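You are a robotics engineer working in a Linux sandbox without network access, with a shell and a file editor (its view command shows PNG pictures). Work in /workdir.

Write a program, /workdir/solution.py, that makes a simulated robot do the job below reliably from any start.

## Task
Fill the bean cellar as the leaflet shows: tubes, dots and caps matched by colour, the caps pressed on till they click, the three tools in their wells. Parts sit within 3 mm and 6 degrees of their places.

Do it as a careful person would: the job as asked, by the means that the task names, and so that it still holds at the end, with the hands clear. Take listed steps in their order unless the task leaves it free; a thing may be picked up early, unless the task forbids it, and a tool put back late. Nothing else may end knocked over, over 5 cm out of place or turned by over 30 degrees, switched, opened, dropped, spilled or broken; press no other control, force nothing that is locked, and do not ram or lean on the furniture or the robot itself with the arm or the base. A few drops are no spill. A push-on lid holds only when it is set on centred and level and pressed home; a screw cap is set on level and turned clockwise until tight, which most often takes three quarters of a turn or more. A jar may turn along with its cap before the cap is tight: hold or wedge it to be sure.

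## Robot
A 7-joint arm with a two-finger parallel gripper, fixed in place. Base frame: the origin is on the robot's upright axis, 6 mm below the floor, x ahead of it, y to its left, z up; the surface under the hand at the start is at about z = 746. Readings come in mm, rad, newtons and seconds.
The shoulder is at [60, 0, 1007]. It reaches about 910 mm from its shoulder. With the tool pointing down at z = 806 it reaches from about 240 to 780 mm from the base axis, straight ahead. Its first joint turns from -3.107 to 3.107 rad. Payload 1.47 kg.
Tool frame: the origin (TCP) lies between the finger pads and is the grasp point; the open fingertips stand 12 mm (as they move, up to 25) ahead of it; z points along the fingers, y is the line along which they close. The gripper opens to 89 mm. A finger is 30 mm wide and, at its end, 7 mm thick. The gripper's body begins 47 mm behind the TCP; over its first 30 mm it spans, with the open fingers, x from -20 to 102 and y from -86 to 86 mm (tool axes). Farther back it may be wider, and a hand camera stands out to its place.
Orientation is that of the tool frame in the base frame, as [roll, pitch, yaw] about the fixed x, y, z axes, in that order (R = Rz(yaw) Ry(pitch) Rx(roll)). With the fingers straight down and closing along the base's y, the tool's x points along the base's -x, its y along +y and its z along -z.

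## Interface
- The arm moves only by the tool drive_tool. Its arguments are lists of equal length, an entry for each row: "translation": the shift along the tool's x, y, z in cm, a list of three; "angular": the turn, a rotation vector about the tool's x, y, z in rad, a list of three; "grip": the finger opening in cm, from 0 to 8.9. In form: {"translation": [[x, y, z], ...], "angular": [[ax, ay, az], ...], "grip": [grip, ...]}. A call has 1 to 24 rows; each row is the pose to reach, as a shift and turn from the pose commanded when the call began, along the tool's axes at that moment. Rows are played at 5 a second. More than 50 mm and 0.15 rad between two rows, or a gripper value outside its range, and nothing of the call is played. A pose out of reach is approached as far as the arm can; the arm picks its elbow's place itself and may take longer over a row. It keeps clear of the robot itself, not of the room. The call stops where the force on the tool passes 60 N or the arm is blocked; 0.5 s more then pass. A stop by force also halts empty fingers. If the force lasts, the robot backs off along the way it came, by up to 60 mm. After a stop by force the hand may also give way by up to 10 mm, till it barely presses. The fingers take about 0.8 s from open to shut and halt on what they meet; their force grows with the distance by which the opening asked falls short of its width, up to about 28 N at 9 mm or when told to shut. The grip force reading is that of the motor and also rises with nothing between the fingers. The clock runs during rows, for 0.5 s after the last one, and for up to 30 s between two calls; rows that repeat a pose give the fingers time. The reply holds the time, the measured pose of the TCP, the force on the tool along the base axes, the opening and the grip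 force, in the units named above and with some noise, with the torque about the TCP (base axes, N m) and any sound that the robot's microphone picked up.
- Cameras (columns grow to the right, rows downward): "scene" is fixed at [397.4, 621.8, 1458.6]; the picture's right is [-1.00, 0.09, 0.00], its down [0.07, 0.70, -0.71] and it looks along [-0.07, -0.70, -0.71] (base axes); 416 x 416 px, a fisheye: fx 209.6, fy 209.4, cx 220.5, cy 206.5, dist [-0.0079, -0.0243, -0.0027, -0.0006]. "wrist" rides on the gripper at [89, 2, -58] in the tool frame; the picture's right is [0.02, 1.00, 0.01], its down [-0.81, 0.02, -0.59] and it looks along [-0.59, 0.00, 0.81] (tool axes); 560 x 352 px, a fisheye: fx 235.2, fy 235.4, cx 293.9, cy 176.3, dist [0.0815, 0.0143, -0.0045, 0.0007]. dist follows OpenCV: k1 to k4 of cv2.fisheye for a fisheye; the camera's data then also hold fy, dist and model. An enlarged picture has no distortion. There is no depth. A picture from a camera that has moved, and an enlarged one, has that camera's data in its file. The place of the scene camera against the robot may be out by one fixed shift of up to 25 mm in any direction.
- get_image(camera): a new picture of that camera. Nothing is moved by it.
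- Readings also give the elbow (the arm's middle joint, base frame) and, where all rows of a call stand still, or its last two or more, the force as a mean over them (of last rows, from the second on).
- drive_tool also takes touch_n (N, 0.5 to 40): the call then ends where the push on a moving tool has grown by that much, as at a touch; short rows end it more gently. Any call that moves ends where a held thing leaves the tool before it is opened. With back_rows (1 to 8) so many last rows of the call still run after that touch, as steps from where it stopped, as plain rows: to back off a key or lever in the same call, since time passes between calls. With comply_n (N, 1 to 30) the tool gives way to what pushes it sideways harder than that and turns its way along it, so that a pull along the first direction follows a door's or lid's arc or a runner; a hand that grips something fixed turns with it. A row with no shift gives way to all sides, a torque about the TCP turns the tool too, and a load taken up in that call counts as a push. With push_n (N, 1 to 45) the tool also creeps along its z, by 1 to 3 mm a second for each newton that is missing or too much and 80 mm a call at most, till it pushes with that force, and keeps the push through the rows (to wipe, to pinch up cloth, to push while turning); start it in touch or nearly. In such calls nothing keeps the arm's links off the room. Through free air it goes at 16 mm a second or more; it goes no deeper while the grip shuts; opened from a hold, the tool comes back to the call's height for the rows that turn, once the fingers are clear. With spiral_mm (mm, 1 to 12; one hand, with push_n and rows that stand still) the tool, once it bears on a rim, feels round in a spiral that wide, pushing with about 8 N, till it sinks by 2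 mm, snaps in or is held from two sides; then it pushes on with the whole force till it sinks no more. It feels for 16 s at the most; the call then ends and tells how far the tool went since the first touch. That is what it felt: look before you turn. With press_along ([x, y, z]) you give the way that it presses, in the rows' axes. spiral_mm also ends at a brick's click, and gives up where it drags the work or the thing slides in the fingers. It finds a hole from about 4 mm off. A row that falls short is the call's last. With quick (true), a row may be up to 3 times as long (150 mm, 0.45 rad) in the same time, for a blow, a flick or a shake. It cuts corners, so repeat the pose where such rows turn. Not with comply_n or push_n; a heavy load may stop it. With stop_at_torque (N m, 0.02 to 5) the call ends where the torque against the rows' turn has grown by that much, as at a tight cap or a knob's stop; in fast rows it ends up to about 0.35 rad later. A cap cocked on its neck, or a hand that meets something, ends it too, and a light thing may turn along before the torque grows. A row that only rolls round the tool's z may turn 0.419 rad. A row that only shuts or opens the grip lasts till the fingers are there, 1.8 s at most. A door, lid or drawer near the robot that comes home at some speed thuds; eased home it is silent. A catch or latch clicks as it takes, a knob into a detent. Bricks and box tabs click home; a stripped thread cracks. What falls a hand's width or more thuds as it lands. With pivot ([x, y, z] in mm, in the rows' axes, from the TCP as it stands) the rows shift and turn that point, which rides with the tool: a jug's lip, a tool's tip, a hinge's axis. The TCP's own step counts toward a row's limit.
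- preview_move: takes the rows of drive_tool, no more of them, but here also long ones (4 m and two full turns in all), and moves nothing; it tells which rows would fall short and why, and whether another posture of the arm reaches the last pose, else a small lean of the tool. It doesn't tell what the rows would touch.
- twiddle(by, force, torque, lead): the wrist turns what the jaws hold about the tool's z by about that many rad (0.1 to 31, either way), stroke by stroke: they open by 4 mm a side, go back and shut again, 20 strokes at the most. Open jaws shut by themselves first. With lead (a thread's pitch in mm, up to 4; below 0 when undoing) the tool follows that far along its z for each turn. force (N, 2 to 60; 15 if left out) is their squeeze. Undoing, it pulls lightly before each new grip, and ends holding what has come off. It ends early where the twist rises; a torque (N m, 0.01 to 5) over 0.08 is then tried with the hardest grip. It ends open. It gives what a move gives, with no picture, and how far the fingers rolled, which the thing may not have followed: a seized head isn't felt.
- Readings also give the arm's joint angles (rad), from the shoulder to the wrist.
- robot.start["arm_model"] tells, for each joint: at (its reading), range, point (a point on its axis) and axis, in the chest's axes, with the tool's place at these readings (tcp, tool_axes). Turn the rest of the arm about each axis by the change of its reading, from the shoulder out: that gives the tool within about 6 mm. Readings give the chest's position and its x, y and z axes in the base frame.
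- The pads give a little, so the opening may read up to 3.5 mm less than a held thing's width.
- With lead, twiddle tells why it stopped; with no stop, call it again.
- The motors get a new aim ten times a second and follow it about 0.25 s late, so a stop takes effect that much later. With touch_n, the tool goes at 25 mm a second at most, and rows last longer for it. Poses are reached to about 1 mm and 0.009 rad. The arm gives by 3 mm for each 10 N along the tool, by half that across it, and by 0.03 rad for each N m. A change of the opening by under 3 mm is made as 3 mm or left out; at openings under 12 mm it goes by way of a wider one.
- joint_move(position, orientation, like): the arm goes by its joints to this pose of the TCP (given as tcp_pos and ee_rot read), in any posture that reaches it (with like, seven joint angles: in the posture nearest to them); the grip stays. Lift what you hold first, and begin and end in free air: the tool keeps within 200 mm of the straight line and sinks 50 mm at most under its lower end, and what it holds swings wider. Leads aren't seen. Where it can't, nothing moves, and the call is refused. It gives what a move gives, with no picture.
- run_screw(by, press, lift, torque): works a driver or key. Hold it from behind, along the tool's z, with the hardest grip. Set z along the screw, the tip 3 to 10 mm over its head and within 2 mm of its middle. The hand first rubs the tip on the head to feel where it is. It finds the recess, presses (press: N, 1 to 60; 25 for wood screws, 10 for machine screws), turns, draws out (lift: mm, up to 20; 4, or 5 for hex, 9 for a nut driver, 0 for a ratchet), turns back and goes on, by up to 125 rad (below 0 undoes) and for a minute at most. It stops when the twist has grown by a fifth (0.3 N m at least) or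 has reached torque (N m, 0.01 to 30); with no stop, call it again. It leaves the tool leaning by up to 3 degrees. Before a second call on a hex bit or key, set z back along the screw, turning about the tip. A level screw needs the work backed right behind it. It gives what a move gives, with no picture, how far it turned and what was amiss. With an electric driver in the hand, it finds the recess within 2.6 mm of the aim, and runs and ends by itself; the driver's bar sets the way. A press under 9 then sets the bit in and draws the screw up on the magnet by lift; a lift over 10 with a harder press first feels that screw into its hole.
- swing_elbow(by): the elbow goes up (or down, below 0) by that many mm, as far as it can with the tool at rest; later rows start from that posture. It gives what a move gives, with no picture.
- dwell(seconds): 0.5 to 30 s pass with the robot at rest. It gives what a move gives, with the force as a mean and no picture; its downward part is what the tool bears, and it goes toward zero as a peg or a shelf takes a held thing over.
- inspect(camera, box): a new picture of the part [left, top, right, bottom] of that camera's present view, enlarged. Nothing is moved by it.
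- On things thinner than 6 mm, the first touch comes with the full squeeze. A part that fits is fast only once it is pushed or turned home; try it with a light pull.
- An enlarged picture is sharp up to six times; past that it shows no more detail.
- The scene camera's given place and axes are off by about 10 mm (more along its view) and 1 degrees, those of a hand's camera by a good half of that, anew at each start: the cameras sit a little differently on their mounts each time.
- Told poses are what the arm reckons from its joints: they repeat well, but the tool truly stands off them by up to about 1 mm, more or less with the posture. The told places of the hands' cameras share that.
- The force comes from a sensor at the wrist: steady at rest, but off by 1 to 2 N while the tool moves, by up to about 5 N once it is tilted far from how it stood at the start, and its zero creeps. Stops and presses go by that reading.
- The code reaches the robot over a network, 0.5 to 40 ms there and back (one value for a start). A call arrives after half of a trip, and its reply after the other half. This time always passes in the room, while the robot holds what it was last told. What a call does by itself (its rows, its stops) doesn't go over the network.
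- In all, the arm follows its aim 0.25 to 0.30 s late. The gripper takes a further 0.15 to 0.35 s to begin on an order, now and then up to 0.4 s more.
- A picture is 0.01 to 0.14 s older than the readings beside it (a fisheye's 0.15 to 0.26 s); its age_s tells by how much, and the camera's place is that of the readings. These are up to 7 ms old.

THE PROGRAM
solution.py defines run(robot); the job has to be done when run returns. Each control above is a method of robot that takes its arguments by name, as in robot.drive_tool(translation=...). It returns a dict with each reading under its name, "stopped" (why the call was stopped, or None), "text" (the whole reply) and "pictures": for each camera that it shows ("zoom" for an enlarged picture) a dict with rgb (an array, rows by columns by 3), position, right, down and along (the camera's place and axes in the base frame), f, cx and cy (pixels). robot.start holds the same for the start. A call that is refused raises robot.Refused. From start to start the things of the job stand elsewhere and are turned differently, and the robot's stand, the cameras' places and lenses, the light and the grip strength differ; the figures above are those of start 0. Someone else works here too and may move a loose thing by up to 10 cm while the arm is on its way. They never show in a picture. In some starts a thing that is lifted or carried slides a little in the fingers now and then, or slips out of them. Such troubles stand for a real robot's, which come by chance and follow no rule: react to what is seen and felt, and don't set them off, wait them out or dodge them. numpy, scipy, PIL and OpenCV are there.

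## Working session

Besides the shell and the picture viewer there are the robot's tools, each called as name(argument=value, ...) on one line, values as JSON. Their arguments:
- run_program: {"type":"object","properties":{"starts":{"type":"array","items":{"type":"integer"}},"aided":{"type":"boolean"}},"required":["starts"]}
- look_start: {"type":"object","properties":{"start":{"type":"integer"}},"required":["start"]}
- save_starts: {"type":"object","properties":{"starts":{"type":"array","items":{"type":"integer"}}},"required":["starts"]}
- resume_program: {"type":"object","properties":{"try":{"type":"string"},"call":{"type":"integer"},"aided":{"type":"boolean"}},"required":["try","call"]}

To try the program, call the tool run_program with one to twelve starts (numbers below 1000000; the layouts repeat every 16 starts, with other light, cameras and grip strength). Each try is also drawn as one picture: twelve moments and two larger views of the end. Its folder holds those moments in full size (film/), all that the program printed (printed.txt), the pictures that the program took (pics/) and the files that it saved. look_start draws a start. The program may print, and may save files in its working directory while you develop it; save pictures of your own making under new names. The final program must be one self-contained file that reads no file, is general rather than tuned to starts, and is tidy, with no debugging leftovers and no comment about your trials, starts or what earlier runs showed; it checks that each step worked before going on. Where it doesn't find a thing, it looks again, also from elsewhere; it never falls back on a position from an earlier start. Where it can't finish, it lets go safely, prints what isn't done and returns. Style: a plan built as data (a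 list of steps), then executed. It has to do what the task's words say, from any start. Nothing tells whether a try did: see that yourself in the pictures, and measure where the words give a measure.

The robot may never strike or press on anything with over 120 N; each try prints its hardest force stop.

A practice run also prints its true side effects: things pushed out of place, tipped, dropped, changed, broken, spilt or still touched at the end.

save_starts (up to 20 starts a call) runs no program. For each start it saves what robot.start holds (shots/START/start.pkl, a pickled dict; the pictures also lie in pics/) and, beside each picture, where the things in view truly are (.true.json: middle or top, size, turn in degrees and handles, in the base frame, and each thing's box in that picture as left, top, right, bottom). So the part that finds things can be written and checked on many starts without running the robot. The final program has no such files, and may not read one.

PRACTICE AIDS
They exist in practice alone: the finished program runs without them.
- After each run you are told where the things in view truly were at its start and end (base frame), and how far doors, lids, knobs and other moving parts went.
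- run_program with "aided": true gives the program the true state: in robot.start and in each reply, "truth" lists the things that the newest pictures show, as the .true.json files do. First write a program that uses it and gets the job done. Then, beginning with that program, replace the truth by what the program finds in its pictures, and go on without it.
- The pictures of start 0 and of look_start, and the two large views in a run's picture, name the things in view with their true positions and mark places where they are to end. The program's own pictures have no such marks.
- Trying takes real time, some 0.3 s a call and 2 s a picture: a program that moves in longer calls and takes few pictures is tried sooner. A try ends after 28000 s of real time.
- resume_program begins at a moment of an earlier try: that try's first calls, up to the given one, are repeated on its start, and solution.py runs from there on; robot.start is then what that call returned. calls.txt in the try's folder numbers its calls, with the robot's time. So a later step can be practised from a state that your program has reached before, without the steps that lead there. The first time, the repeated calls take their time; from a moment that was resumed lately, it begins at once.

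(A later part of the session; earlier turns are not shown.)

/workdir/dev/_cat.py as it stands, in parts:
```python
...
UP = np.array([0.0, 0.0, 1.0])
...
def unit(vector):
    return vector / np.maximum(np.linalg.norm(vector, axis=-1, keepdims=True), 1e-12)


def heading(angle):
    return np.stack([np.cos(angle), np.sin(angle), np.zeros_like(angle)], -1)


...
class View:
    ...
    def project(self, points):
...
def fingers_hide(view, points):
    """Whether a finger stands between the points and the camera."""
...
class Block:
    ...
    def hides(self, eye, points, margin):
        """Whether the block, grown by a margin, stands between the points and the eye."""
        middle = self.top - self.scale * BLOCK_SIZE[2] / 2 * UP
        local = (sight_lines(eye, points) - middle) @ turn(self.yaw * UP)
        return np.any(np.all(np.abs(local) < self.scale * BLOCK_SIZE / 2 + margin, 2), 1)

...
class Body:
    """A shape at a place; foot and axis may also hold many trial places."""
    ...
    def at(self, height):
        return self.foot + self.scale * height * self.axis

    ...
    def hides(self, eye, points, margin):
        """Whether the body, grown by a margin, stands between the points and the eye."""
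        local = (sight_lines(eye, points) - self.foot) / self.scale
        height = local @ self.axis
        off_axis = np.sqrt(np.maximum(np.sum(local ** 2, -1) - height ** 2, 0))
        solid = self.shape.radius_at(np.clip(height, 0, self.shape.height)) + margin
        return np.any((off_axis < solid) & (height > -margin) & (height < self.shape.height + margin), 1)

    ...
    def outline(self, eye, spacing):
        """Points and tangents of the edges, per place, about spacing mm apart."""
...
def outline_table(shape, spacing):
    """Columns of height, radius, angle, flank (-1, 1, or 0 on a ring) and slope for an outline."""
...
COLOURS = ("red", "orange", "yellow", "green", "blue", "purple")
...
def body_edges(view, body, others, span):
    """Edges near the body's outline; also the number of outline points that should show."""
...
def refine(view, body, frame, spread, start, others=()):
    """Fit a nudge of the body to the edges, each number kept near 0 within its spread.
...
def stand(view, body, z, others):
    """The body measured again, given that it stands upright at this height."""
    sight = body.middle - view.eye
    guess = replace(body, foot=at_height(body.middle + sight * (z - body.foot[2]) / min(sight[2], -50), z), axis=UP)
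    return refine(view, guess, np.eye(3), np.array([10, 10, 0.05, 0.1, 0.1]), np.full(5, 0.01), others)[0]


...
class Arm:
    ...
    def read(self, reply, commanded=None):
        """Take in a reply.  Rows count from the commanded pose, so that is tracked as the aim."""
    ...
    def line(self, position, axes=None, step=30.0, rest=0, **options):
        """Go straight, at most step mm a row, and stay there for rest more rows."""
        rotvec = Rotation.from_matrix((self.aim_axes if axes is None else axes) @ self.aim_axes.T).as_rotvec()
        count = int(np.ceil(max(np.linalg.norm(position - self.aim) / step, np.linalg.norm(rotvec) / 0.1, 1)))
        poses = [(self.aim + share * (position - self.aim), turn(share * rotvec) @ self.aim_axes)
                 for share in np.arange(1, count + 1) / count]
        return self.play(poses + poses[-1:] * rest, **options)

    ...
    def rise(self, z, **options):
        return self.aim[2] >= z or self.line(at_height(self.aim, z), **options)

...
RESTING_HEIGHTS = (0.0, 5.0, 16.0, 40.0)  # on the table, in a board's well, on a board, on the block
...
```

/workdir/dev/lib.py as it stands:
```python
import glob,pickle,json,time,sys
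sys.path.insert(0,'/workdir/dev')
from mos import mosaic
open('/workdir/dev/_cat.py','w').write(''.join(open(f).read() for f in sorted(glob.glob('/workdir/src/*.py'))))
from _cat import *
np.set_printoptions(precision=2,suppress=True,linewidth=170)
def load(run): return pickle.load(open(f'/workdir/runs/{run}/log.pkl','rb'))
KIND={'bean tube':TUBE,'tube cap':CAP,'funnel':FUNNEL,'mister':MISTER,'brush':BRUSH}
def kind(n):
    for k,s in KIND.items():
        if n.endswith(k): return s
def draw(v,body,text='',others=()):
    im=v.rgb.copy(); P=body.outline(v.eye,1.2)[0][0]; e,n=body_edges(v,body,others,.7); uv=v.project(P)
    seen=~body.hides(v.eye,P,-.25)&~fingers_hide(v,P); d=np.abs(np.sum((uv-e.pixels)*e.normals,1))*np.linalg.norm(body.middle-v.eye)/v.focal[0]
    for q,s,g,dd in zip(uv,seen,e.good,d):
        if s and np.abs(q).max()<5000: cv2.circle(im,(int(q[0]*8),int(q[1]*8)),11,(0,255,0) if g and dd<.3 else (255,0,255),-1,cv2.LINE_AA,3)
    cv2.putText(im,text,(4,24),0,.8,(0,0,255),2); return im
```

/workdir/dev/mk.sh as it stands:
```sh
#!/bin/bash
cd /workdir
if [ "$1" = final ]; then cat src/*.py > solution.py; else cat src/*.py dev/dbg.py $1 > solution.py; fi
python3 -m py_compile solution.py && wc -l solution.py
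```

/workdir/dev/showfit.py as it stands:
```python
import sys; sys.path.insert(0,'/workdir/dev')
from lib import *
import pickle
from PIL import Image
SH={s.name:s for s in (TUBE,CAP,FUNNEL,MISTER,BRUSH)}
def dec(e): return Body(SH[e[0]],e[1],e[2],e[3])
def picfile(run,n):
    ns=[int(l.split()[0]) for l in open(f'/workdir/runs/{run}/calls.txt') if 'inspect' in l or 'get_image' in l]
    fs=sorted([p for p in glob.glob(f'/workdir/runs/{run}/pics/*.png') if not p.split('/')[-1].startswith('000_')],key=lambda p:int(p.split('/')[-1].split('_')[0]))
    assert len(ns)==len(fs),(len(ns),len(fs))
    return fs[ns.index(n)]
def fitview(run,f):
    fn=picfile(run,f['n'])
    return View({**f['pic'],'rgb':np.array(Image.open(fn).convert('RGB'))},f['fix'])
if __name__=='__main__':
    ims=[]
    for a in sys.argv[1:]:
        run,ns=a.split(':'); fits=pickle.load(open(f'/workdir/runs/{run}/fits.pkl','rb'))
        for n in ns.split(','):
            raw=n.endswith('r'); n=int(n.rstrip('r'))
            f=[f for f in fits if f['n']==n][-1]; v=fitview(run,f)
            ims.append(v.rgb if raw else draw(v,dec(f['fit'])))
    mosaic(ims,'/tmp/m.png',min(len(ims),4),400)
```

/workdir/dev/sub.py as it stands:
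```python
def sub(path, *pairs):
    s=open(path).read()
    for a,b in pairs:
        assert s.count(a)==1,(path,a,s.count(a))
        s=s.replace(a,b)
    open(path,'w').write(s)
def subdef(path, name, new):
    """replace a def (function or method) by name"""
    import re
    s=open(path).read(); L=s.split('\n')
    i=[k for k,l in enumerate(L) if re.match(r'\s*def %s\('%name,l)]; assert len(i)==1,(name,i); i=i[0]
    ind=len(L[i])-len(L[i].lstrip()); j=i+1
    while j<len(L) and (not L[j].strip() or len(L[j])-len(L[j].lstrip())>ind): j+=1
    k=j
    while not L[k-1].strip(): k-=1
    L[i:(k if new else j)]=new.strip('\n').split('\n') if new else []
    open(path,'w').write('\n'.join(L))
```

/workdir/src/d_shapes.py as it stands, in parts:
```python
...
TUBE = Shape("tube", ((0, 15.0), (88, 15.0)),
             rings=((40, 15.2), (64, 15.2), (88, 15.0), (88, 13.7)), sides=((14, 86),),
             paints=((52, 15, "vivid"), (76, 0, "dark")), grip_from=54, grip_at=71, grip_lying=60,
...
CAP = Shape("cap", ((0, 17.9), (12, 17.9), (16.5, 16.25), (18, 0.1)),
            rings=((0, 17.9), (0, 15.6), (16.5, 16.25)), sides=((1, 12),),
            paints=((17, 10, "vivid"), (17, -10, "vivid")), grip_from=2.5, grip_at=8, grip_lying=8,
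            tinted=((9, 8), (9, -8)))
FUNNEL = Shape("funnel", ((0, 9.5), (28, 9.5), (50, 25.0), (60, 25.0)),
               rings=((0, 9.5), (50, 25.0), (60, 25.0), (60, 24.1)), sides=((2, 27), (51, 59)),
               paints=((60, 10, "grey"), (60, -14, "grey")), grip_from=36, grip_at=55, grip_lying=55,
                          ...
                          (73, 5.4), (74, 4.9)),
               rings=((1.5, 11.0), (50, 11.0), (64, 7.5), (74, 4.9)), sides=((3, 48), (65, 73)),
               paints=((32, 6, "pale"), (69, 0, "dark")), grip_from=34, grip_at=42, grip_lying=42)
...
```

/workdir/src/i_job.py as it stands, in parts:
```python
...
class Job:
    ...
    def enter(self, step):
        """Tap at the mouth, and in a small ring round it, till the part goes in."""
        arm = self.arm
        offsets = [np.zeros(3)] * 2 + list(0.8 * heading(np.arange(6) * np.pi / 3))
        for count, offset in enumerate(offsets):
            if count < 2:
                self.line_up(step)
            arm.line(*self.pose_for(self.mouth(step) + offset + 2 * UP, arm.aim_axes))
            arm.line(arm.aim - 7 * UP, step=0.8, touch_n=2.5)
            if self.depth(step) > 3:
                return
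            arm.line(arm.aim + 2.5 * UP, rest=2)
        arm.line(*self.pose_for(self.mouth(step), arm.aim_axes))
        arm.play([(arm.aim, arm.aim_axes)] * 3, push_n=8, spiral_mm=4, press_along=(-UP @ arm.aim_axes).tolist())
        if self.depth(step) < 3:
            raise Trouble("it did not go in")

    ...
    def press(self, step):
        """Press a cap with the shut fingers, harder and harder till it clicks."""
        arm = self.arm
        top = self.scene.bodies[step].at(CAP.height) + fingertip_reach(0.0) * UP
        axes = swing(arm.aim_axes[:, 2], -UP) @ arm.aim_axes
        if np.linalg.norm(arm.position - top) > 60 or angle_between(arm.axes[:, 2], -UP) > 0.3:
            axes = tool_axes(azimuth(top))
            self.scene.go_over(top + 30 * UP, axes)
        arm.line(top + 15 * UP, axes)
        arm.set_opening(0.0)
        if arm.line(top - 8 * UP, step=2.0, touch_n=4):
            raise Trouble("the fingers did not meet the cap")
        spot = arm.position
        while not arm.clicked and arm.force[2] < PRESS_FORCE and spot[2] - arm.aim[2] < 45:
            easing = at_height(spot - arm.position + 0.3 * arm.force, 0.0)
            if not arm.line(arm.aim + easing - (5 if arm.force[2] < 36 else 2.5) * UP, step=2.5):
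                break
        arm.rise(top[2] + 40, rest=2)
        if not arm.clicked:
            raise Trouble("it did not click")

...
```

```bash
cd /workdir; for s in 0 6; do awk '/PERFORM/{printf "\n%s %s:", $4,$5} /depth/{$1="";$2="";$3=""; sub(/off/,""); gsub(/ +/," "); printf "%s",$0}' runs/011_start$s/trace.txt; done; echo; sed -n '/PERFORM orange cap/,/PERFORM yellow cap/p' runs/011_start0/trace.txt | cut -c1-150
```

```text
red tube: 5.86 [0.1 0.4]
orange tube: 5.08 [ 0.3 -0.3]
yellow tube: 5.69 [0.2 0.5]
green tube: 5.38 [0. 0.2]
blue tube: 5.47 [ 0.4 -0.3]
purple tube: 4.99 [0. 0.2]
red cap: 4.86 [-0.1 0.5]
orange cap: 0.69 [ 0.1 -0.6] 1.43 [-0. 0.1] 0.93 [ 0.8 -0.9] 1.52 [ 0.1 -0.2] 1.53 [-0.5 -0.4] 5.13 [-0.5 0.4]
yellow cap: 1.25 [-0. -0.5] 1.44 [ 0. -0.3] 0.43 [ 1.2 -0.4] 1.33 [-0.4 -0.8] 5.14 [-1.6 -0. ]
green cap: 1.38 [-0.2 -0.6] 1.28 [0.4 0.1] 1.58 [ 0.1 -0.5] 1.48 [ 0.4 -0.4] 5.38 [-0.6 -0.7]
blue cap: 1.35 [ 0.1 -0.1] 1.48 [-0.3 -0.4] 0.38 [1.1 0. ] 0.97 [-0.2 -1.2] 4.47 [-0.6 0.3]
purple cap: 1.04 [ 0.5 -0.6] 4.75 [-1. 0.2]
funnel : 0.73 [ 0.2 -0.1] 5.03 [0.3 0.2]
mister : 5.35 [0.2 0.1]
brush : 4.55 [0.3 0.6]
red tube: 4.66 [-0.1 0.1]
orange tube: 4.76 [-0.1 0.1]
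yellow tube: 5.81 [ 0.6 -0.2]
green tube: 5.46 [0.3 0.4]
blue tube: 4.80 [0.4 0.4]
purple tube: 5.42 [0.2 0.3]
red cap: 5.24 [0.2 0.6]
orange cap: 1.18 [-0.2 -0.1] 1.16 [0.2 0.1] 0.56 [ 1.3 -0.4] 0.66 [ 0.1 -0.8] 0.96 [-0. -0.5] 4.46 [-0.8 0.6]
yellow cap: 1.56 [ 0.3 -0.2] 1.68 [-0.3 0.1] 0.08 [ 1.6 -0.5] 0.98 [-0.5 -1. ] 1.58 [-0.4 0.1] 1.49 [-0.7 -0.4] 0.88 [0.1 0.8] 1.08 [0. 0.7] 11.58 [-0.1 -0.3]
green cap: 1.22 [-0.1 0.1] 0.88 [ 0.5 -0.5] 0.28 [ 1.2 -0.2] 0.97 [ 0.2 -0.6] 4.78 [-0.7 -0.4]
blue cap: 0.57 [ 0.5 -0.6] 5.03 [-0.1 0.4]
purple cap: 5.41 [-0.2 0.1]
funnel : 0.63 [0.4 0.1] 5.56 [-0.2 -0.3]
mister : 4.94 [-0.2 0.3]
brush : 5.02 [0.1 0.2]
[199 340s] PERFORM orange cap
[199 340s] grasp [-180.    0.   69.] az 69 open 50 room 20.8
[200 341s]    d 2 [427.3 383.9 974.8] F [0 0 0] w 0.0 T[249 501 772]/0
[201 342s]    d 1 [427.5 384.5 975.6] F [0 0 0] w 49.9 T[249 501 772]/0
[202 346s]    d 15 [250.4 504.1 975.6] F [0 0 0] w 49.9 T[249 501 772]/0
[203 348s]    d 5 [250.3 504.1 889.4] F [0 0 0] w 49.9 T[249 501 772]/0
[204 348s] measure reach_for cap 0.96 d [ 0.8 -2.6 -0.8] ax [-0.  -0.1] mid [250.8 500.9 769.7] /0 T[249 501 772]/0
[205 352s]    d 18 t5 [251.4 501.4 813.7] F [0 0 0] w 49.9 T[249 501 772]/0
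[206 352s] measure reach_for cap 0.95 d [-0.4 -0.7 -0.9] ax [ 0. -0.] mid [250.5 500.5 769.7] /0 T[249 501 772]/0
[207 354s]    d 8 t5 [251.2 501.5 788.2] F [0 0 0] w 49.9 T[249 501 772]/0
[208 354s] measure reach_for cap 0.96 d [-0.3 -0.6 -1. ] ax [-0. -0.] mid [250.5 500.6 769.6] /0 T[249 501 772]/0
[209 356s]    d 2 [251.2 501.5 788.4] F [0 0 0] w 35.9 T[250 501 772]/0
[210 357s]    d 3 [251.1 501.1 808.1] F [0 0 0] w 35.9 T[250 501 791]/0
[211 359s]    d 6 [250.7 500.9 974.8] F [0 0 0] w 35.9 T[249 500 958]/0
[212 363s]    d 19 [472.1 368.4 975. ] F [0 0 0] w 35.9 T[470 370 958]/0
[213 363s] measure gauge_held cap 0.95 d [-1.7  0.2 -1.3] ax [0.5 0.1] mid [470.8 369.5 955.9] /0 T[470 370 958]/0
[213 363s] held [-1.7 -0.2 28.1] 0.3 mid [470.8 369.5 955.9] T[470 370 958]/0
[214 363s] block True [514.7 308.1 785.8] -31.06
[215 365s]    d 3 [473.3 367.2 904. ] F [0 0 0] w 35.9 T[472 369 887]/1
[216 367s]    d 7 t5 [473.3 367.4 881.9] F [0 0 0] w 35.9 T[471 369 865]/1
[216 367s] ENTER orange cap
[217 367s] measure gauge_held cap 0.72 d [-3.7  0.5 -3.3] ax [12.5 -0.5] mid [469.4 370.7 859.5] /13 T[471 369 865]/1
[217 367s] held [-2.4  0.2 28. ] 0.6 mid [471.3 368.4 863. ] T[471 369 865]/1
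[217 367s] measure line_up tube 0.85 d [-0.   0.6 -0.7] ax [ 0.  -0.2] mid [470.9 368.2 801.3] /0 T[471 369 865]/1
[218 369s]    d 1 [473.2 367.3 877. ] F [0 0 0] w 35.9 T[472 369 860]/1
[219 371s]    d 9 t2.5 [473.5 367.6 873.7] F [0 0 0] w 35.9 stopped in row 7: TOUCH T[472 369 857]/1
[219 371s] depth 0.69 off [ 0.1 -0.6]
[220 372s]    d 3 [473.5 367.6 875.7] F [0 0 0] w 35.9 T[472 369 859]/1
[221 372s] measure gauge_held cap 0.99 d [0.8 0.3 0.1] ax [-0.3  0.1] mid [472.3 368.4 856.9] /0 T[472 369 859]/1
[221 372s] held [-1.9 -0.1 28. ] 0.4 mid [472.1 368.5 856.7] T[472 369 859]/1
[221 372s] measure line_up tube 0.89 d [0.4 0.4 0.3] ax [-0.1 -0.1] mid [471.4 367.9 802.3] /0 T[472 369 859]/1
[222 374s]    d 1 [472.1 366.8 876. ] F [0 0 0] w 35.9 T[471 368 859]/1
[223 376s]    d 9 t2.5 [472.3 366.8 873. ] F [0 0 0] w 35.9 stopped in row 8: TOUCH T[471 368 856]/1
[223 376s] depth 1.43 off [-0.   0.1]
[224 377s]    d 3 [472.6 366.7 875. ] F [0 0 0] w 35.9 T[471 368 858]/1
[225 378s]    d 1 [473.6 366.8 876.6] F [0 0 0] w 35.9 T[472 368 860]/1
[226 380s]    d 9 t2.5 [473.8 367.5 873.5] F [0 0 1] w 35.9 stopped in row 7: TOUCH T[472 368 857]/1
[226 380s] depth 0.93 off [ 0.8 -0.9]
[227 381s]    d 3 [474.1 367.2 875.6] F [0 0 0] w 35.9 T[472 368 859]/1
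[228 382s]    d 1 [472.8 367.  876.5] F [0 0 0] w 35.9 T[471 369 860]/0
[229 384s]    d 9 t2.5 [472.8 367.  872.9] F [0 0 0] w 35.9 stopped in row 8: TOUCH T[471 368 856]/0
[229 384s] depth 1.52 off [ 0.1 -0.2]
[230 385s]    d 3 [472.5 367.1 874.9] F [0 0 0] w 35.9 T[471 368 858]/0
[231 386s]    d 1 [472.  367.4 876.3] F [ 0  0 -1] w 35.9 T[470 369 859]/1
[232 388s]    d 9 t2.5 [472.2 367.5 872.9] F [0 0 0] w 35.9 stopped in row 8: TOUCH T[471 369 856]/1
[232 388s] depth 1.53 off [-0.5 -0.4]
[233 389s]    d 3 [472.2 367.5 874.5] F [0 0 0] w 35.9 T[471 369 858]/1
[234 390s]    d 1 [471.4 367.6 875.9] F [0 0 0] w 35.9 T[470 369 859]/1
[235 392s]    d 9 t2.5 [472.  367.1 869.3] F [0 0 0] w 35.9 T[470 368 852]/1
[235 392s] depth 5.13 off [-0.5  0.4]
[236 395s]    d 9 t8 [472.1 367.7 862.3] F [0 0 1] w 35.9 stopped in row 9: TOUCH T[471 369 845]/0
[237 396s]    d 2 [471.7 367.3 862.1] F [0 0 0] w 46.0 T[471 369 845]/0
[238 398s]    d 6 [471.5 367.8 907.3] F [0 0 0] w 46.0 T[471 369 845]/0
[239 398s] measure place cap 0.98 d [0.3 0.6 0.2] ax [ 0.1 -0. ] mid [471.2 368.1 843.5] /0 T[471 369 845]/0
[239 398s] PRESS orange cap
[240 399s]    d 1 [471.1 367.3 891.8] F [0 0 0] w 46.0 T[471 369 845]/0
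[241 401s]    d 2 [471.  368.  891.6] F [0 0 0] w 0.0 T[471 369 845]/0
[242 403s]    d 12 t4 [470.7 368.2 878.6] F [0 0 0] w 0.0 stopped in row 9: TOUCH T[471 369 845]/0
[243 404s]    d 3 [471.1 369.  878.4] F [-2 -1  8] w 0.0 T[471 369 845]/0
[244 406s]    d 3 [471.3 369.1 878.3] F [-3 -2 15] w 0.0 T[471 369 845]/1
[245 407s]    d 3 [471.4 368.7 878.1] F [-3 -1 21] w 0.0 T[472 369 845]/0
[246 408s]    d 3 [471.  368.8 878. ] F [-3 -2 27] w 0.0 T[471 369 845]/1
[247 409s]    d 3 [471.  368.9 877.8] F [-3 -2 33] w 0.0 T[471 369 845]/1
[248 410s]    d 3 [470.5 368.7 876.8] F [-4 -3 39] w 0.0 heard: snap T[471 369 844]/1
[249 412s]    d 5 [465.  362.1 916. ] F [0 0 0] w 0.0 T[471 368 844]/0
[249 412s] PERFORM yellow cap
```

```bash
cd /workdir && python3 - <<'EOF'
import sys; sys.path.insert(0,'dev')
from sub import *
sub('dev/showfit.py',("def dec(e): return Body(SH[e[0]],e[1],e[2],e[3])","def dec(e): return Block(*e[1:]) if e[0]=='block' else Body(SH[e[0]],*e[1:])"),
("draw(v,dec(f['fit']))","draw(v,dec(f['fit']),'%.2f'%f['share'],[dec(o) for o in f['others']])"))
EOF
cat > dev/geo3.py <<'EOF'
# residuals per ring / side under the known standing height
from showfit import *
runs=sys.argv[1:]
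res=collections.defaultdict(list); dz=collections.defaultdict(list)
for run in runs:
    fits=pickle.load(open(f'runs/{run}/fits.pkl','rb'))
    for f in fits:
        if f['where']!='reach_for' or f['share']<.5: continue
        v=fitview(run,f); b=dec(f['fit']); oth=[dec(o) for o in f['others']]; blk=oth[-1]
        lev=min(blk.table_z+b.scale*np.array(RESTING_HEIGHTS),key=lambda z:abs(z-b.foot[2]))
        b,m=refine(v,b,np.eye(3),np.array([10,10,10,.3,.3]),np.full(5,.01),oth)
        dz[b.shape.name,run,int(np.linalg.norm(v.eye-b.middle)//25*25)].append((b.foot[2]-lev,m))
        b=stand(v,b,lev,oth); e,n=body_edges(v,b,oth,.7); P,T=(x[0] for x in b.outline(v.eye,1.2))
        h,r,a,side,_=outline_table(b.shape,1.2)[...,0]
        out=unit((P-b.foot)*(1,1,0)); uv=v.project(P)
        d=np.sum((e.pixels-uv)*e.normals,1); k=v.focal[0]/np.linalg.norm(v.eye-b.middle)
        jr=np.sum((v.project(P+.1*out)-uv)*e.normals,1)*10; jh=np.sum((v.project(P+.1*UP)-uv)*e.normals,1)*10
        seen=~b.hides(v.eye,P,-.25)&~fingers_hide(v,P)
        for i in np.nonzero(seen)[0]:
            key=(b.shape.name,'side',[s for s in b.shape.sides if s[0]-.01<=h[i]<=s[1]+.01][0]) if side[i] else (b.shape.name,'ring',(float(h[i]),float(r[i])))
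            res[key].append((d[i]/k,jr[i]/k,jh[i]/k,e.good[i]))
for k in sorted(dz): print(k,np.mean(dz[k],0),end='; ')
print()
for k in sorted(res):
    A=np.array(res[k]); g=A[:,3]>0; A=A[g]
    x=least_squares(lambda x:np.r_[A[:,1:3]@x-A[:,0],.01*x],[0,0],loss='cauchy',f_scale=.12).x
    print(k,len(g),'good %.2f'%g.mean(),'dr,dh',x,'inl %.2f -> %.2f'%(np.mean(abs(A[:,0])<.15),np.mean(abs(A[:,1:3]@x-A[:,0])<.15)))
EOF
python3 dev/geo3.py 011_start0 011_start6; python3 dev/showfit.py 011_start0:208r,208,217r,221r
```

```text
('brush', '011_start0', 100) [-0.    0.63]; ('brush', '011_start0', 175) [0.6  0.64]; ('brush', '011_start6', 125) [0.36 0.63]; ('brush', '011_start6', 175) [0.73 0.69]; ('cap', '011_start0', 100) [-1.03  0.96]; ('cap', '011_start0', 125) [-1.01  0.97]; ('cap', '011_start0', 175) [-0.66  0.95]; ('cap', '011_start0', 200) [-1.    0.94]; ('cap', '011_start6', 100) [-0.14  0.96]; ('cap', '011_start6', 125) [-0.13  0.97]; ('cap', '011_start6', 175) [-0.12  0.96]; ('funnel', '011_start0', 100) [-0.3   0.87]; ('funnel', '011_start0', 125) [0.13 0.87]; ('funnel', '011_start0', 175) [-1.07  0.66]; ('funnel', '011_start6', 100) [0.46 0.84]; ('funnel', '011_start6', 125) [0.64 0.94]; ('funnel', '011_start6', 175) [-0.59  0.67]; ('mister', '011_start0', 100) [-0.46  0.81]; ('mister', '011_start0', 150) [-0.22  0.88]; ('mister', '011_start0', 175) [-0.58  0.89]; ('mister', '011_start6', 100) [0.13 0.86]; ('mister', '011_start6', 150) [0.26 0.89]; ('mister', '011_start6', 175) [0.24 0.92]; ('tube', '011_start0', 125) [-0.21  0.79]; ('tube', '011_start0', 175) [-0.6   0.88]; ('tube', '011_start6', 125) [-0.32  0.8 ]; ('tube', '011_start6', 175) [-0.29  0.81]; ('tube', '011_start6', 200) [-1.07  0.89]; 
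('brush', 'ring', (0.0, 7.0)) 84 good 0.32 dr,dh [-0.02  0.08] inl 0.63 -> 0.52
('brush', 'ring', (50.0, 7.3)) 92 good 1.00 dr,dh [0.16 0.2 ] inl 0.75 -> 0.91
('brush', 'ring', (62.0, 7.3)) 76 good 1.00 dr,dh [0.02 0.02] inl 0.66 -> 0.70
('brush', 'ring', (84.0, 9.3)) 192 good 0.95 dr,dh [-0.08  0.07] inl 0.26 -> 0.32
('brush', 'side', (2, 61)) 250 good 0.99 dr,dh [-0.03  0.19] inl 0.64 -> 0.64
('brush', 'side', (64, 83)) 80 good 1.00 dr,dh [ 0.2 -0.5] inl 0.21 -> 0.25
('cap', 'ring', (0.0, 17.9)) 1620 good 1.00 dr,dh [0.02 0.21] inl 0.70 -> 0.76
('cap', 'ring', (16.5, 16.25)) 3060 good 1.00 dr,dh [-0.04 -0.08] inl 0.76 -> 0.81
('cap', 'side', (1, 12)) 432 good 1.00 dr,dh [0.01 2.15] inl 0.81 -> 0.82
('funnel', 'ring', (0.0, 9.5)) 156 good 0.40 dr,dh [0.1  0.22] inl 0.41 -> 0.52
('funnel', 'ring', (50.0, 25.0)) 354 good 1.00 dr,dh [-0.01  0.01] inl 0.81 -> 0.81
('funnel', 'ring', (60.0, 24.1)) 756 good 1.00 dr,dh [0.12 0.16] inl 0.65 -> 0.86
('funnel', 'ring', (60.0, 25.0)) 780 good 1.00 dr,dh [-0.   -0.03] inl 0.66 -> 0.68
('funnel', 'side', (2, 27)) 76 good 0.93 dr,dh [0.04 0.44] inl 0.80 -> 0.79
('funnel', 'side', (51, 59)) 48 good 1.00 dr,dh [-0.01  0.45] inl 0.62 -> 0.65
('mister', 'ring', (1.5, 11.0)) 180 good 0.89 dr,dh [0.08 0.19] inl 0.62 -> 0.69
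('mister', 'ring', (50.0, 11.0)) 256 good 0.99 dr,dh [-0.01 -0.11] inl 0.91 -> 0.93
('mister', 'ring', (64.0, 7.5)) 174 good 1.00 dr,dh [-0.06  0.04] inl 0.74 -> 0.89
('mister', 'ring', (74.0, 4.9)) 150 good 0.95 dr,dh [-0.23  0.08] inl 0.18 -> 0.61
('mister', 'side', (3, 48)) 300 good 1.00 dr,dh [0.01 4.67] inl 0.94 -> 0.93
('mister', 'side', (65, 73)) 48 good 1.00 dr,dh [ 0.05 -0.1 ] inl 0.98 -> 1.00
('tube', 'ring', (40.0, 15.2)) 968 good 1.00 dr,dh [-0.04  0.02] inl 0.90 -> 0.91
('tube', 'ring', (64.0, 15.2)) 968 good 1.00 dr,dh [ 0. -0.] inl 0.79 -> 0.79
('tube', 'ring', (88.0, 13.7)) 1704 good 0.98 dr,dh [-0.14  0.22] inl 0.39 -> 0.59
('tube', 'ring', (88.0, 15.0)) 1872 good 0.97 dr,dh [-0.02 -0.31] inl 0.35 -> 0.60
('tube', 'side', (14, 86)) 1920 good 1.00 dr,dh [ 0.03 17.47] inl 0.70 -> 0.73
```

View /tmp/m.png

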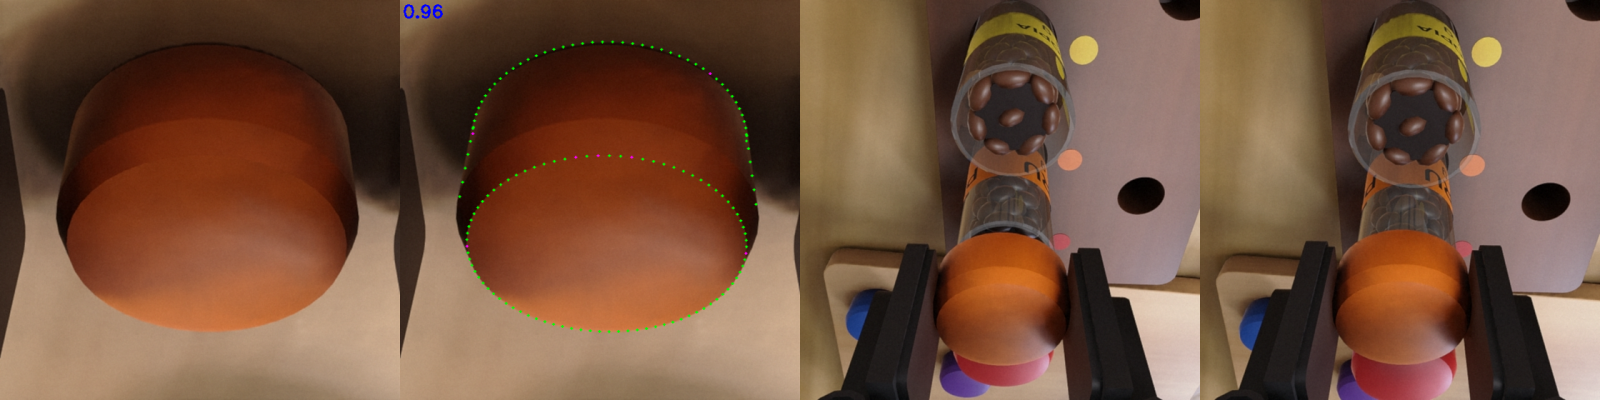

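```bash
cd /workdir && cat > dev/capbias.py <<'EOF'
from showfit import *
import re
num=lambda s:np.array([float(x) for x in s.split()])
for run in sys.argv[1:]:
    fits=pickle.load(open(f'runs/{run}/fits.pkl','rb')); L=open(f'runs/{run}/trace.txt').read()
    for c in COLOURS:
        F=[f for f in fits if f['step']==c+' cap']; seg=L.split('PERFORM %s cap'%c)[-1].split('PERFORM')[0]
        held=[num(x) for x in re.findall(r'held \[(.*?)\]',seg)]; tcp=num(re.findall(r't8 \[(.*?)\]',seg)[-1])
        last=[f for f in F if f['where']=='reach_for'][-1]; p0,R0,_=last['pic']['hand']
        tub=[f for f in F if f['where']=='line_up']; R=tub[-1]['pic']['hand'][1]
        fin=dec([f for f in F if f['where']=='place'][-1]['fit']); o=fin.foot
        print(run[4:],c[:3],'pre',(dec(last['fit']).foot-p0)@R0,'held',held[0],held[-1],'| inhand-final',(tcp+R@held[-1]-o)@R,'tube-final',*[(dec(t['fit']).at(76)-o)@R for t in tub],'seat',(dec(tub[0]['guess']).at(76)-o)@R)
EOF
python3 dev/capbias.py 011_start0 011_start6 | sed 's/  */ /g'
```

```text
start0 red pre [-0.92 0.52 27.21] held [-1.4 -0.1 27.6] [-1.1 0.1 27.7] | inhand-final [-0.23 0.14 0.26] tube-final [-0.3 0.55 1.08] seat [-0.86 -0.08 0.39]
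start0 ora pre [-0.95 -0.4 27.68] held [-1.7 -0.2 28.1] [-1.9 -0.1 28. ] | inhand-final [-0.69 -0.13 0.14] tube-final [-0.2 0.16 0.86] [ 0.28 0.1 -0.16] seat [0.09 0.63 0.18]
start0 yel pre [-1.33 -0.27 28.6 ] held [-2.5 0.1 26.7] [-2.3 -0. 26.6] | inhand-final [-0.7 -0.2 0.23] tube-final [ 0.87 0.55 -0.99] [ 0.4 0.53 -0.05] seat [0.35 0.39 0.46]
start0 gre pre [-0.29 0.12 27.86] held [-1.5 0. 27.7] [-0.9 0.1 27.8] | inhand-final [-0.55 -0.45 0.43] tube-final [-0.38 0.87 1.39] [-0.26 0.96 0.62] seat [-0.75 1.14 0.58]
start0 blu pre [-0.53 0.58 27.88] held [-1.2 0.1 28.1] [-1.4 -0.1 28.1] | inhand-final [-0.1 -0.33 -0. ] tube-final [ 0.63 -0.15 -1.74] [ 0.66 -0.17 0.04] seat [-0.03 0.78 0.24]
start0 pur pre [-0.37 -0.01 26.99] held [-1.1 -0.2 27.3] [-1.1 -0.1 27.3] | inhand-final [-0.21 -0.34 0.52] tube-final [ 0.09 0.67 -0.35] [ 0.22 0.71 -0.03] seat [-0.37 0.36 0.36]
start6 red pre [ 0.49 0.67 27.26] held [ 0.3 0.7 27.3] [ 0.4 0.8 27.3] | inhand-final [ 0.13 0. -0.19] tube-final [-0.59 -0.33 0.87] seat [-0.12 -1.18 0.49]
start6 ora pre [ 0.08 -0.17 26.64] held [-0.4 0.7 27. ] [-0.6 0.6 27. ] | inhand-final [-0.91 0.36 0.04] tube-final [-0.89 -0.06 1.17] [-0.43 -0.04 0.22] seat [-0.28 -0.09 0.53]
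start6 yel pre [-0.12 -0.45 26.5 ] held [-0.2 0.5 26.9] [-0.5 0.7 26.8] | inhand-final [ 0.53 -0.45 0.12] tube-final [-0.85 0.23 2.4 ] [-0.21 0.24 1.42] seat [0.54 0.43 0.51]
start6 gre pre [ 0.6 -0.79 27.05] held [ 0.1 0.7 27.5] [-0.3 0.6 27.4] | inhand-final [-0.56 -0.08 0.54] tube-final [-1.22 0.6 2.29] [-1.31 0.52 2.51] seat [0. 0.46 0.62]
start6 blu pre [-0.03 0.06 26.78] held [-0.4 0.5 27.6] [ 0.1 0.4 27.6] | inhand-final [0.19 0.09 0.06] tube-final [-0.79 0.18 1.91] [ 0.76 -0.04 -0.16] seat [-0.29 -0.01 0.34]
start6 pur pre [-1. 0.26 26.28] held [-1.2 0.6 26.9] [-0.7 0.4 26.9] | inhand-final [ 0.46 -0.11 -0.13] tube-final [0.21 0.18 0.22] seat [-0.32 0.23 0.25]
```

```bash
cd /workdir && python3 - <<'EOF'
import sys; sys.path.insert(0,'dev')
from sub import *
sub('src/d_shapes.py',("(88, 15.0), (88, 13.7)), sides","(87.7, 15.0), (88.2, 13.55)), sides"),("(60, 24.1))","(60.1, 24.2))"),
("(64, 7.5), (74, 4.9)), sides","(64, 7.45), (74, 4.7)), sides"),("rings=((0, 17.9), (0, 15.6), (16.5, 16.25))","rings=((0.2, 17.9), (0, 15.6), (16.45, 16.22))"))
sub('src/i_job.py',('''        offsets = [np.zeros(3)] * 2 + list(0.8 * heading(np.arange(6) * np.pi / 3))
        for count, offset in enumerate(offsets):
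            if count < 2:
''','''        ring = heading(np.arctan2(arm.axes[1, 0], arm.axes[0, 0]) + np.array([3, 2, 4, 1, 5, 0]) * np.pi / 3)
        for count, offset in enumerate([np.zeros(3), *(0.8 * ring)]):
            if count % 3 == 0:
'''),("step=0.8, touch_n=2.5)","step=0.8, touch_n=5 if step.shape is CAP else 2.5)"),
("        arm.rise(top[2] + 40, rest=2)\n","        arm.line(spot)\n        arm.rise(top[2] + 40)\n"))
EOF
dev/mk.sh
```

```text
1575 solution.py
```

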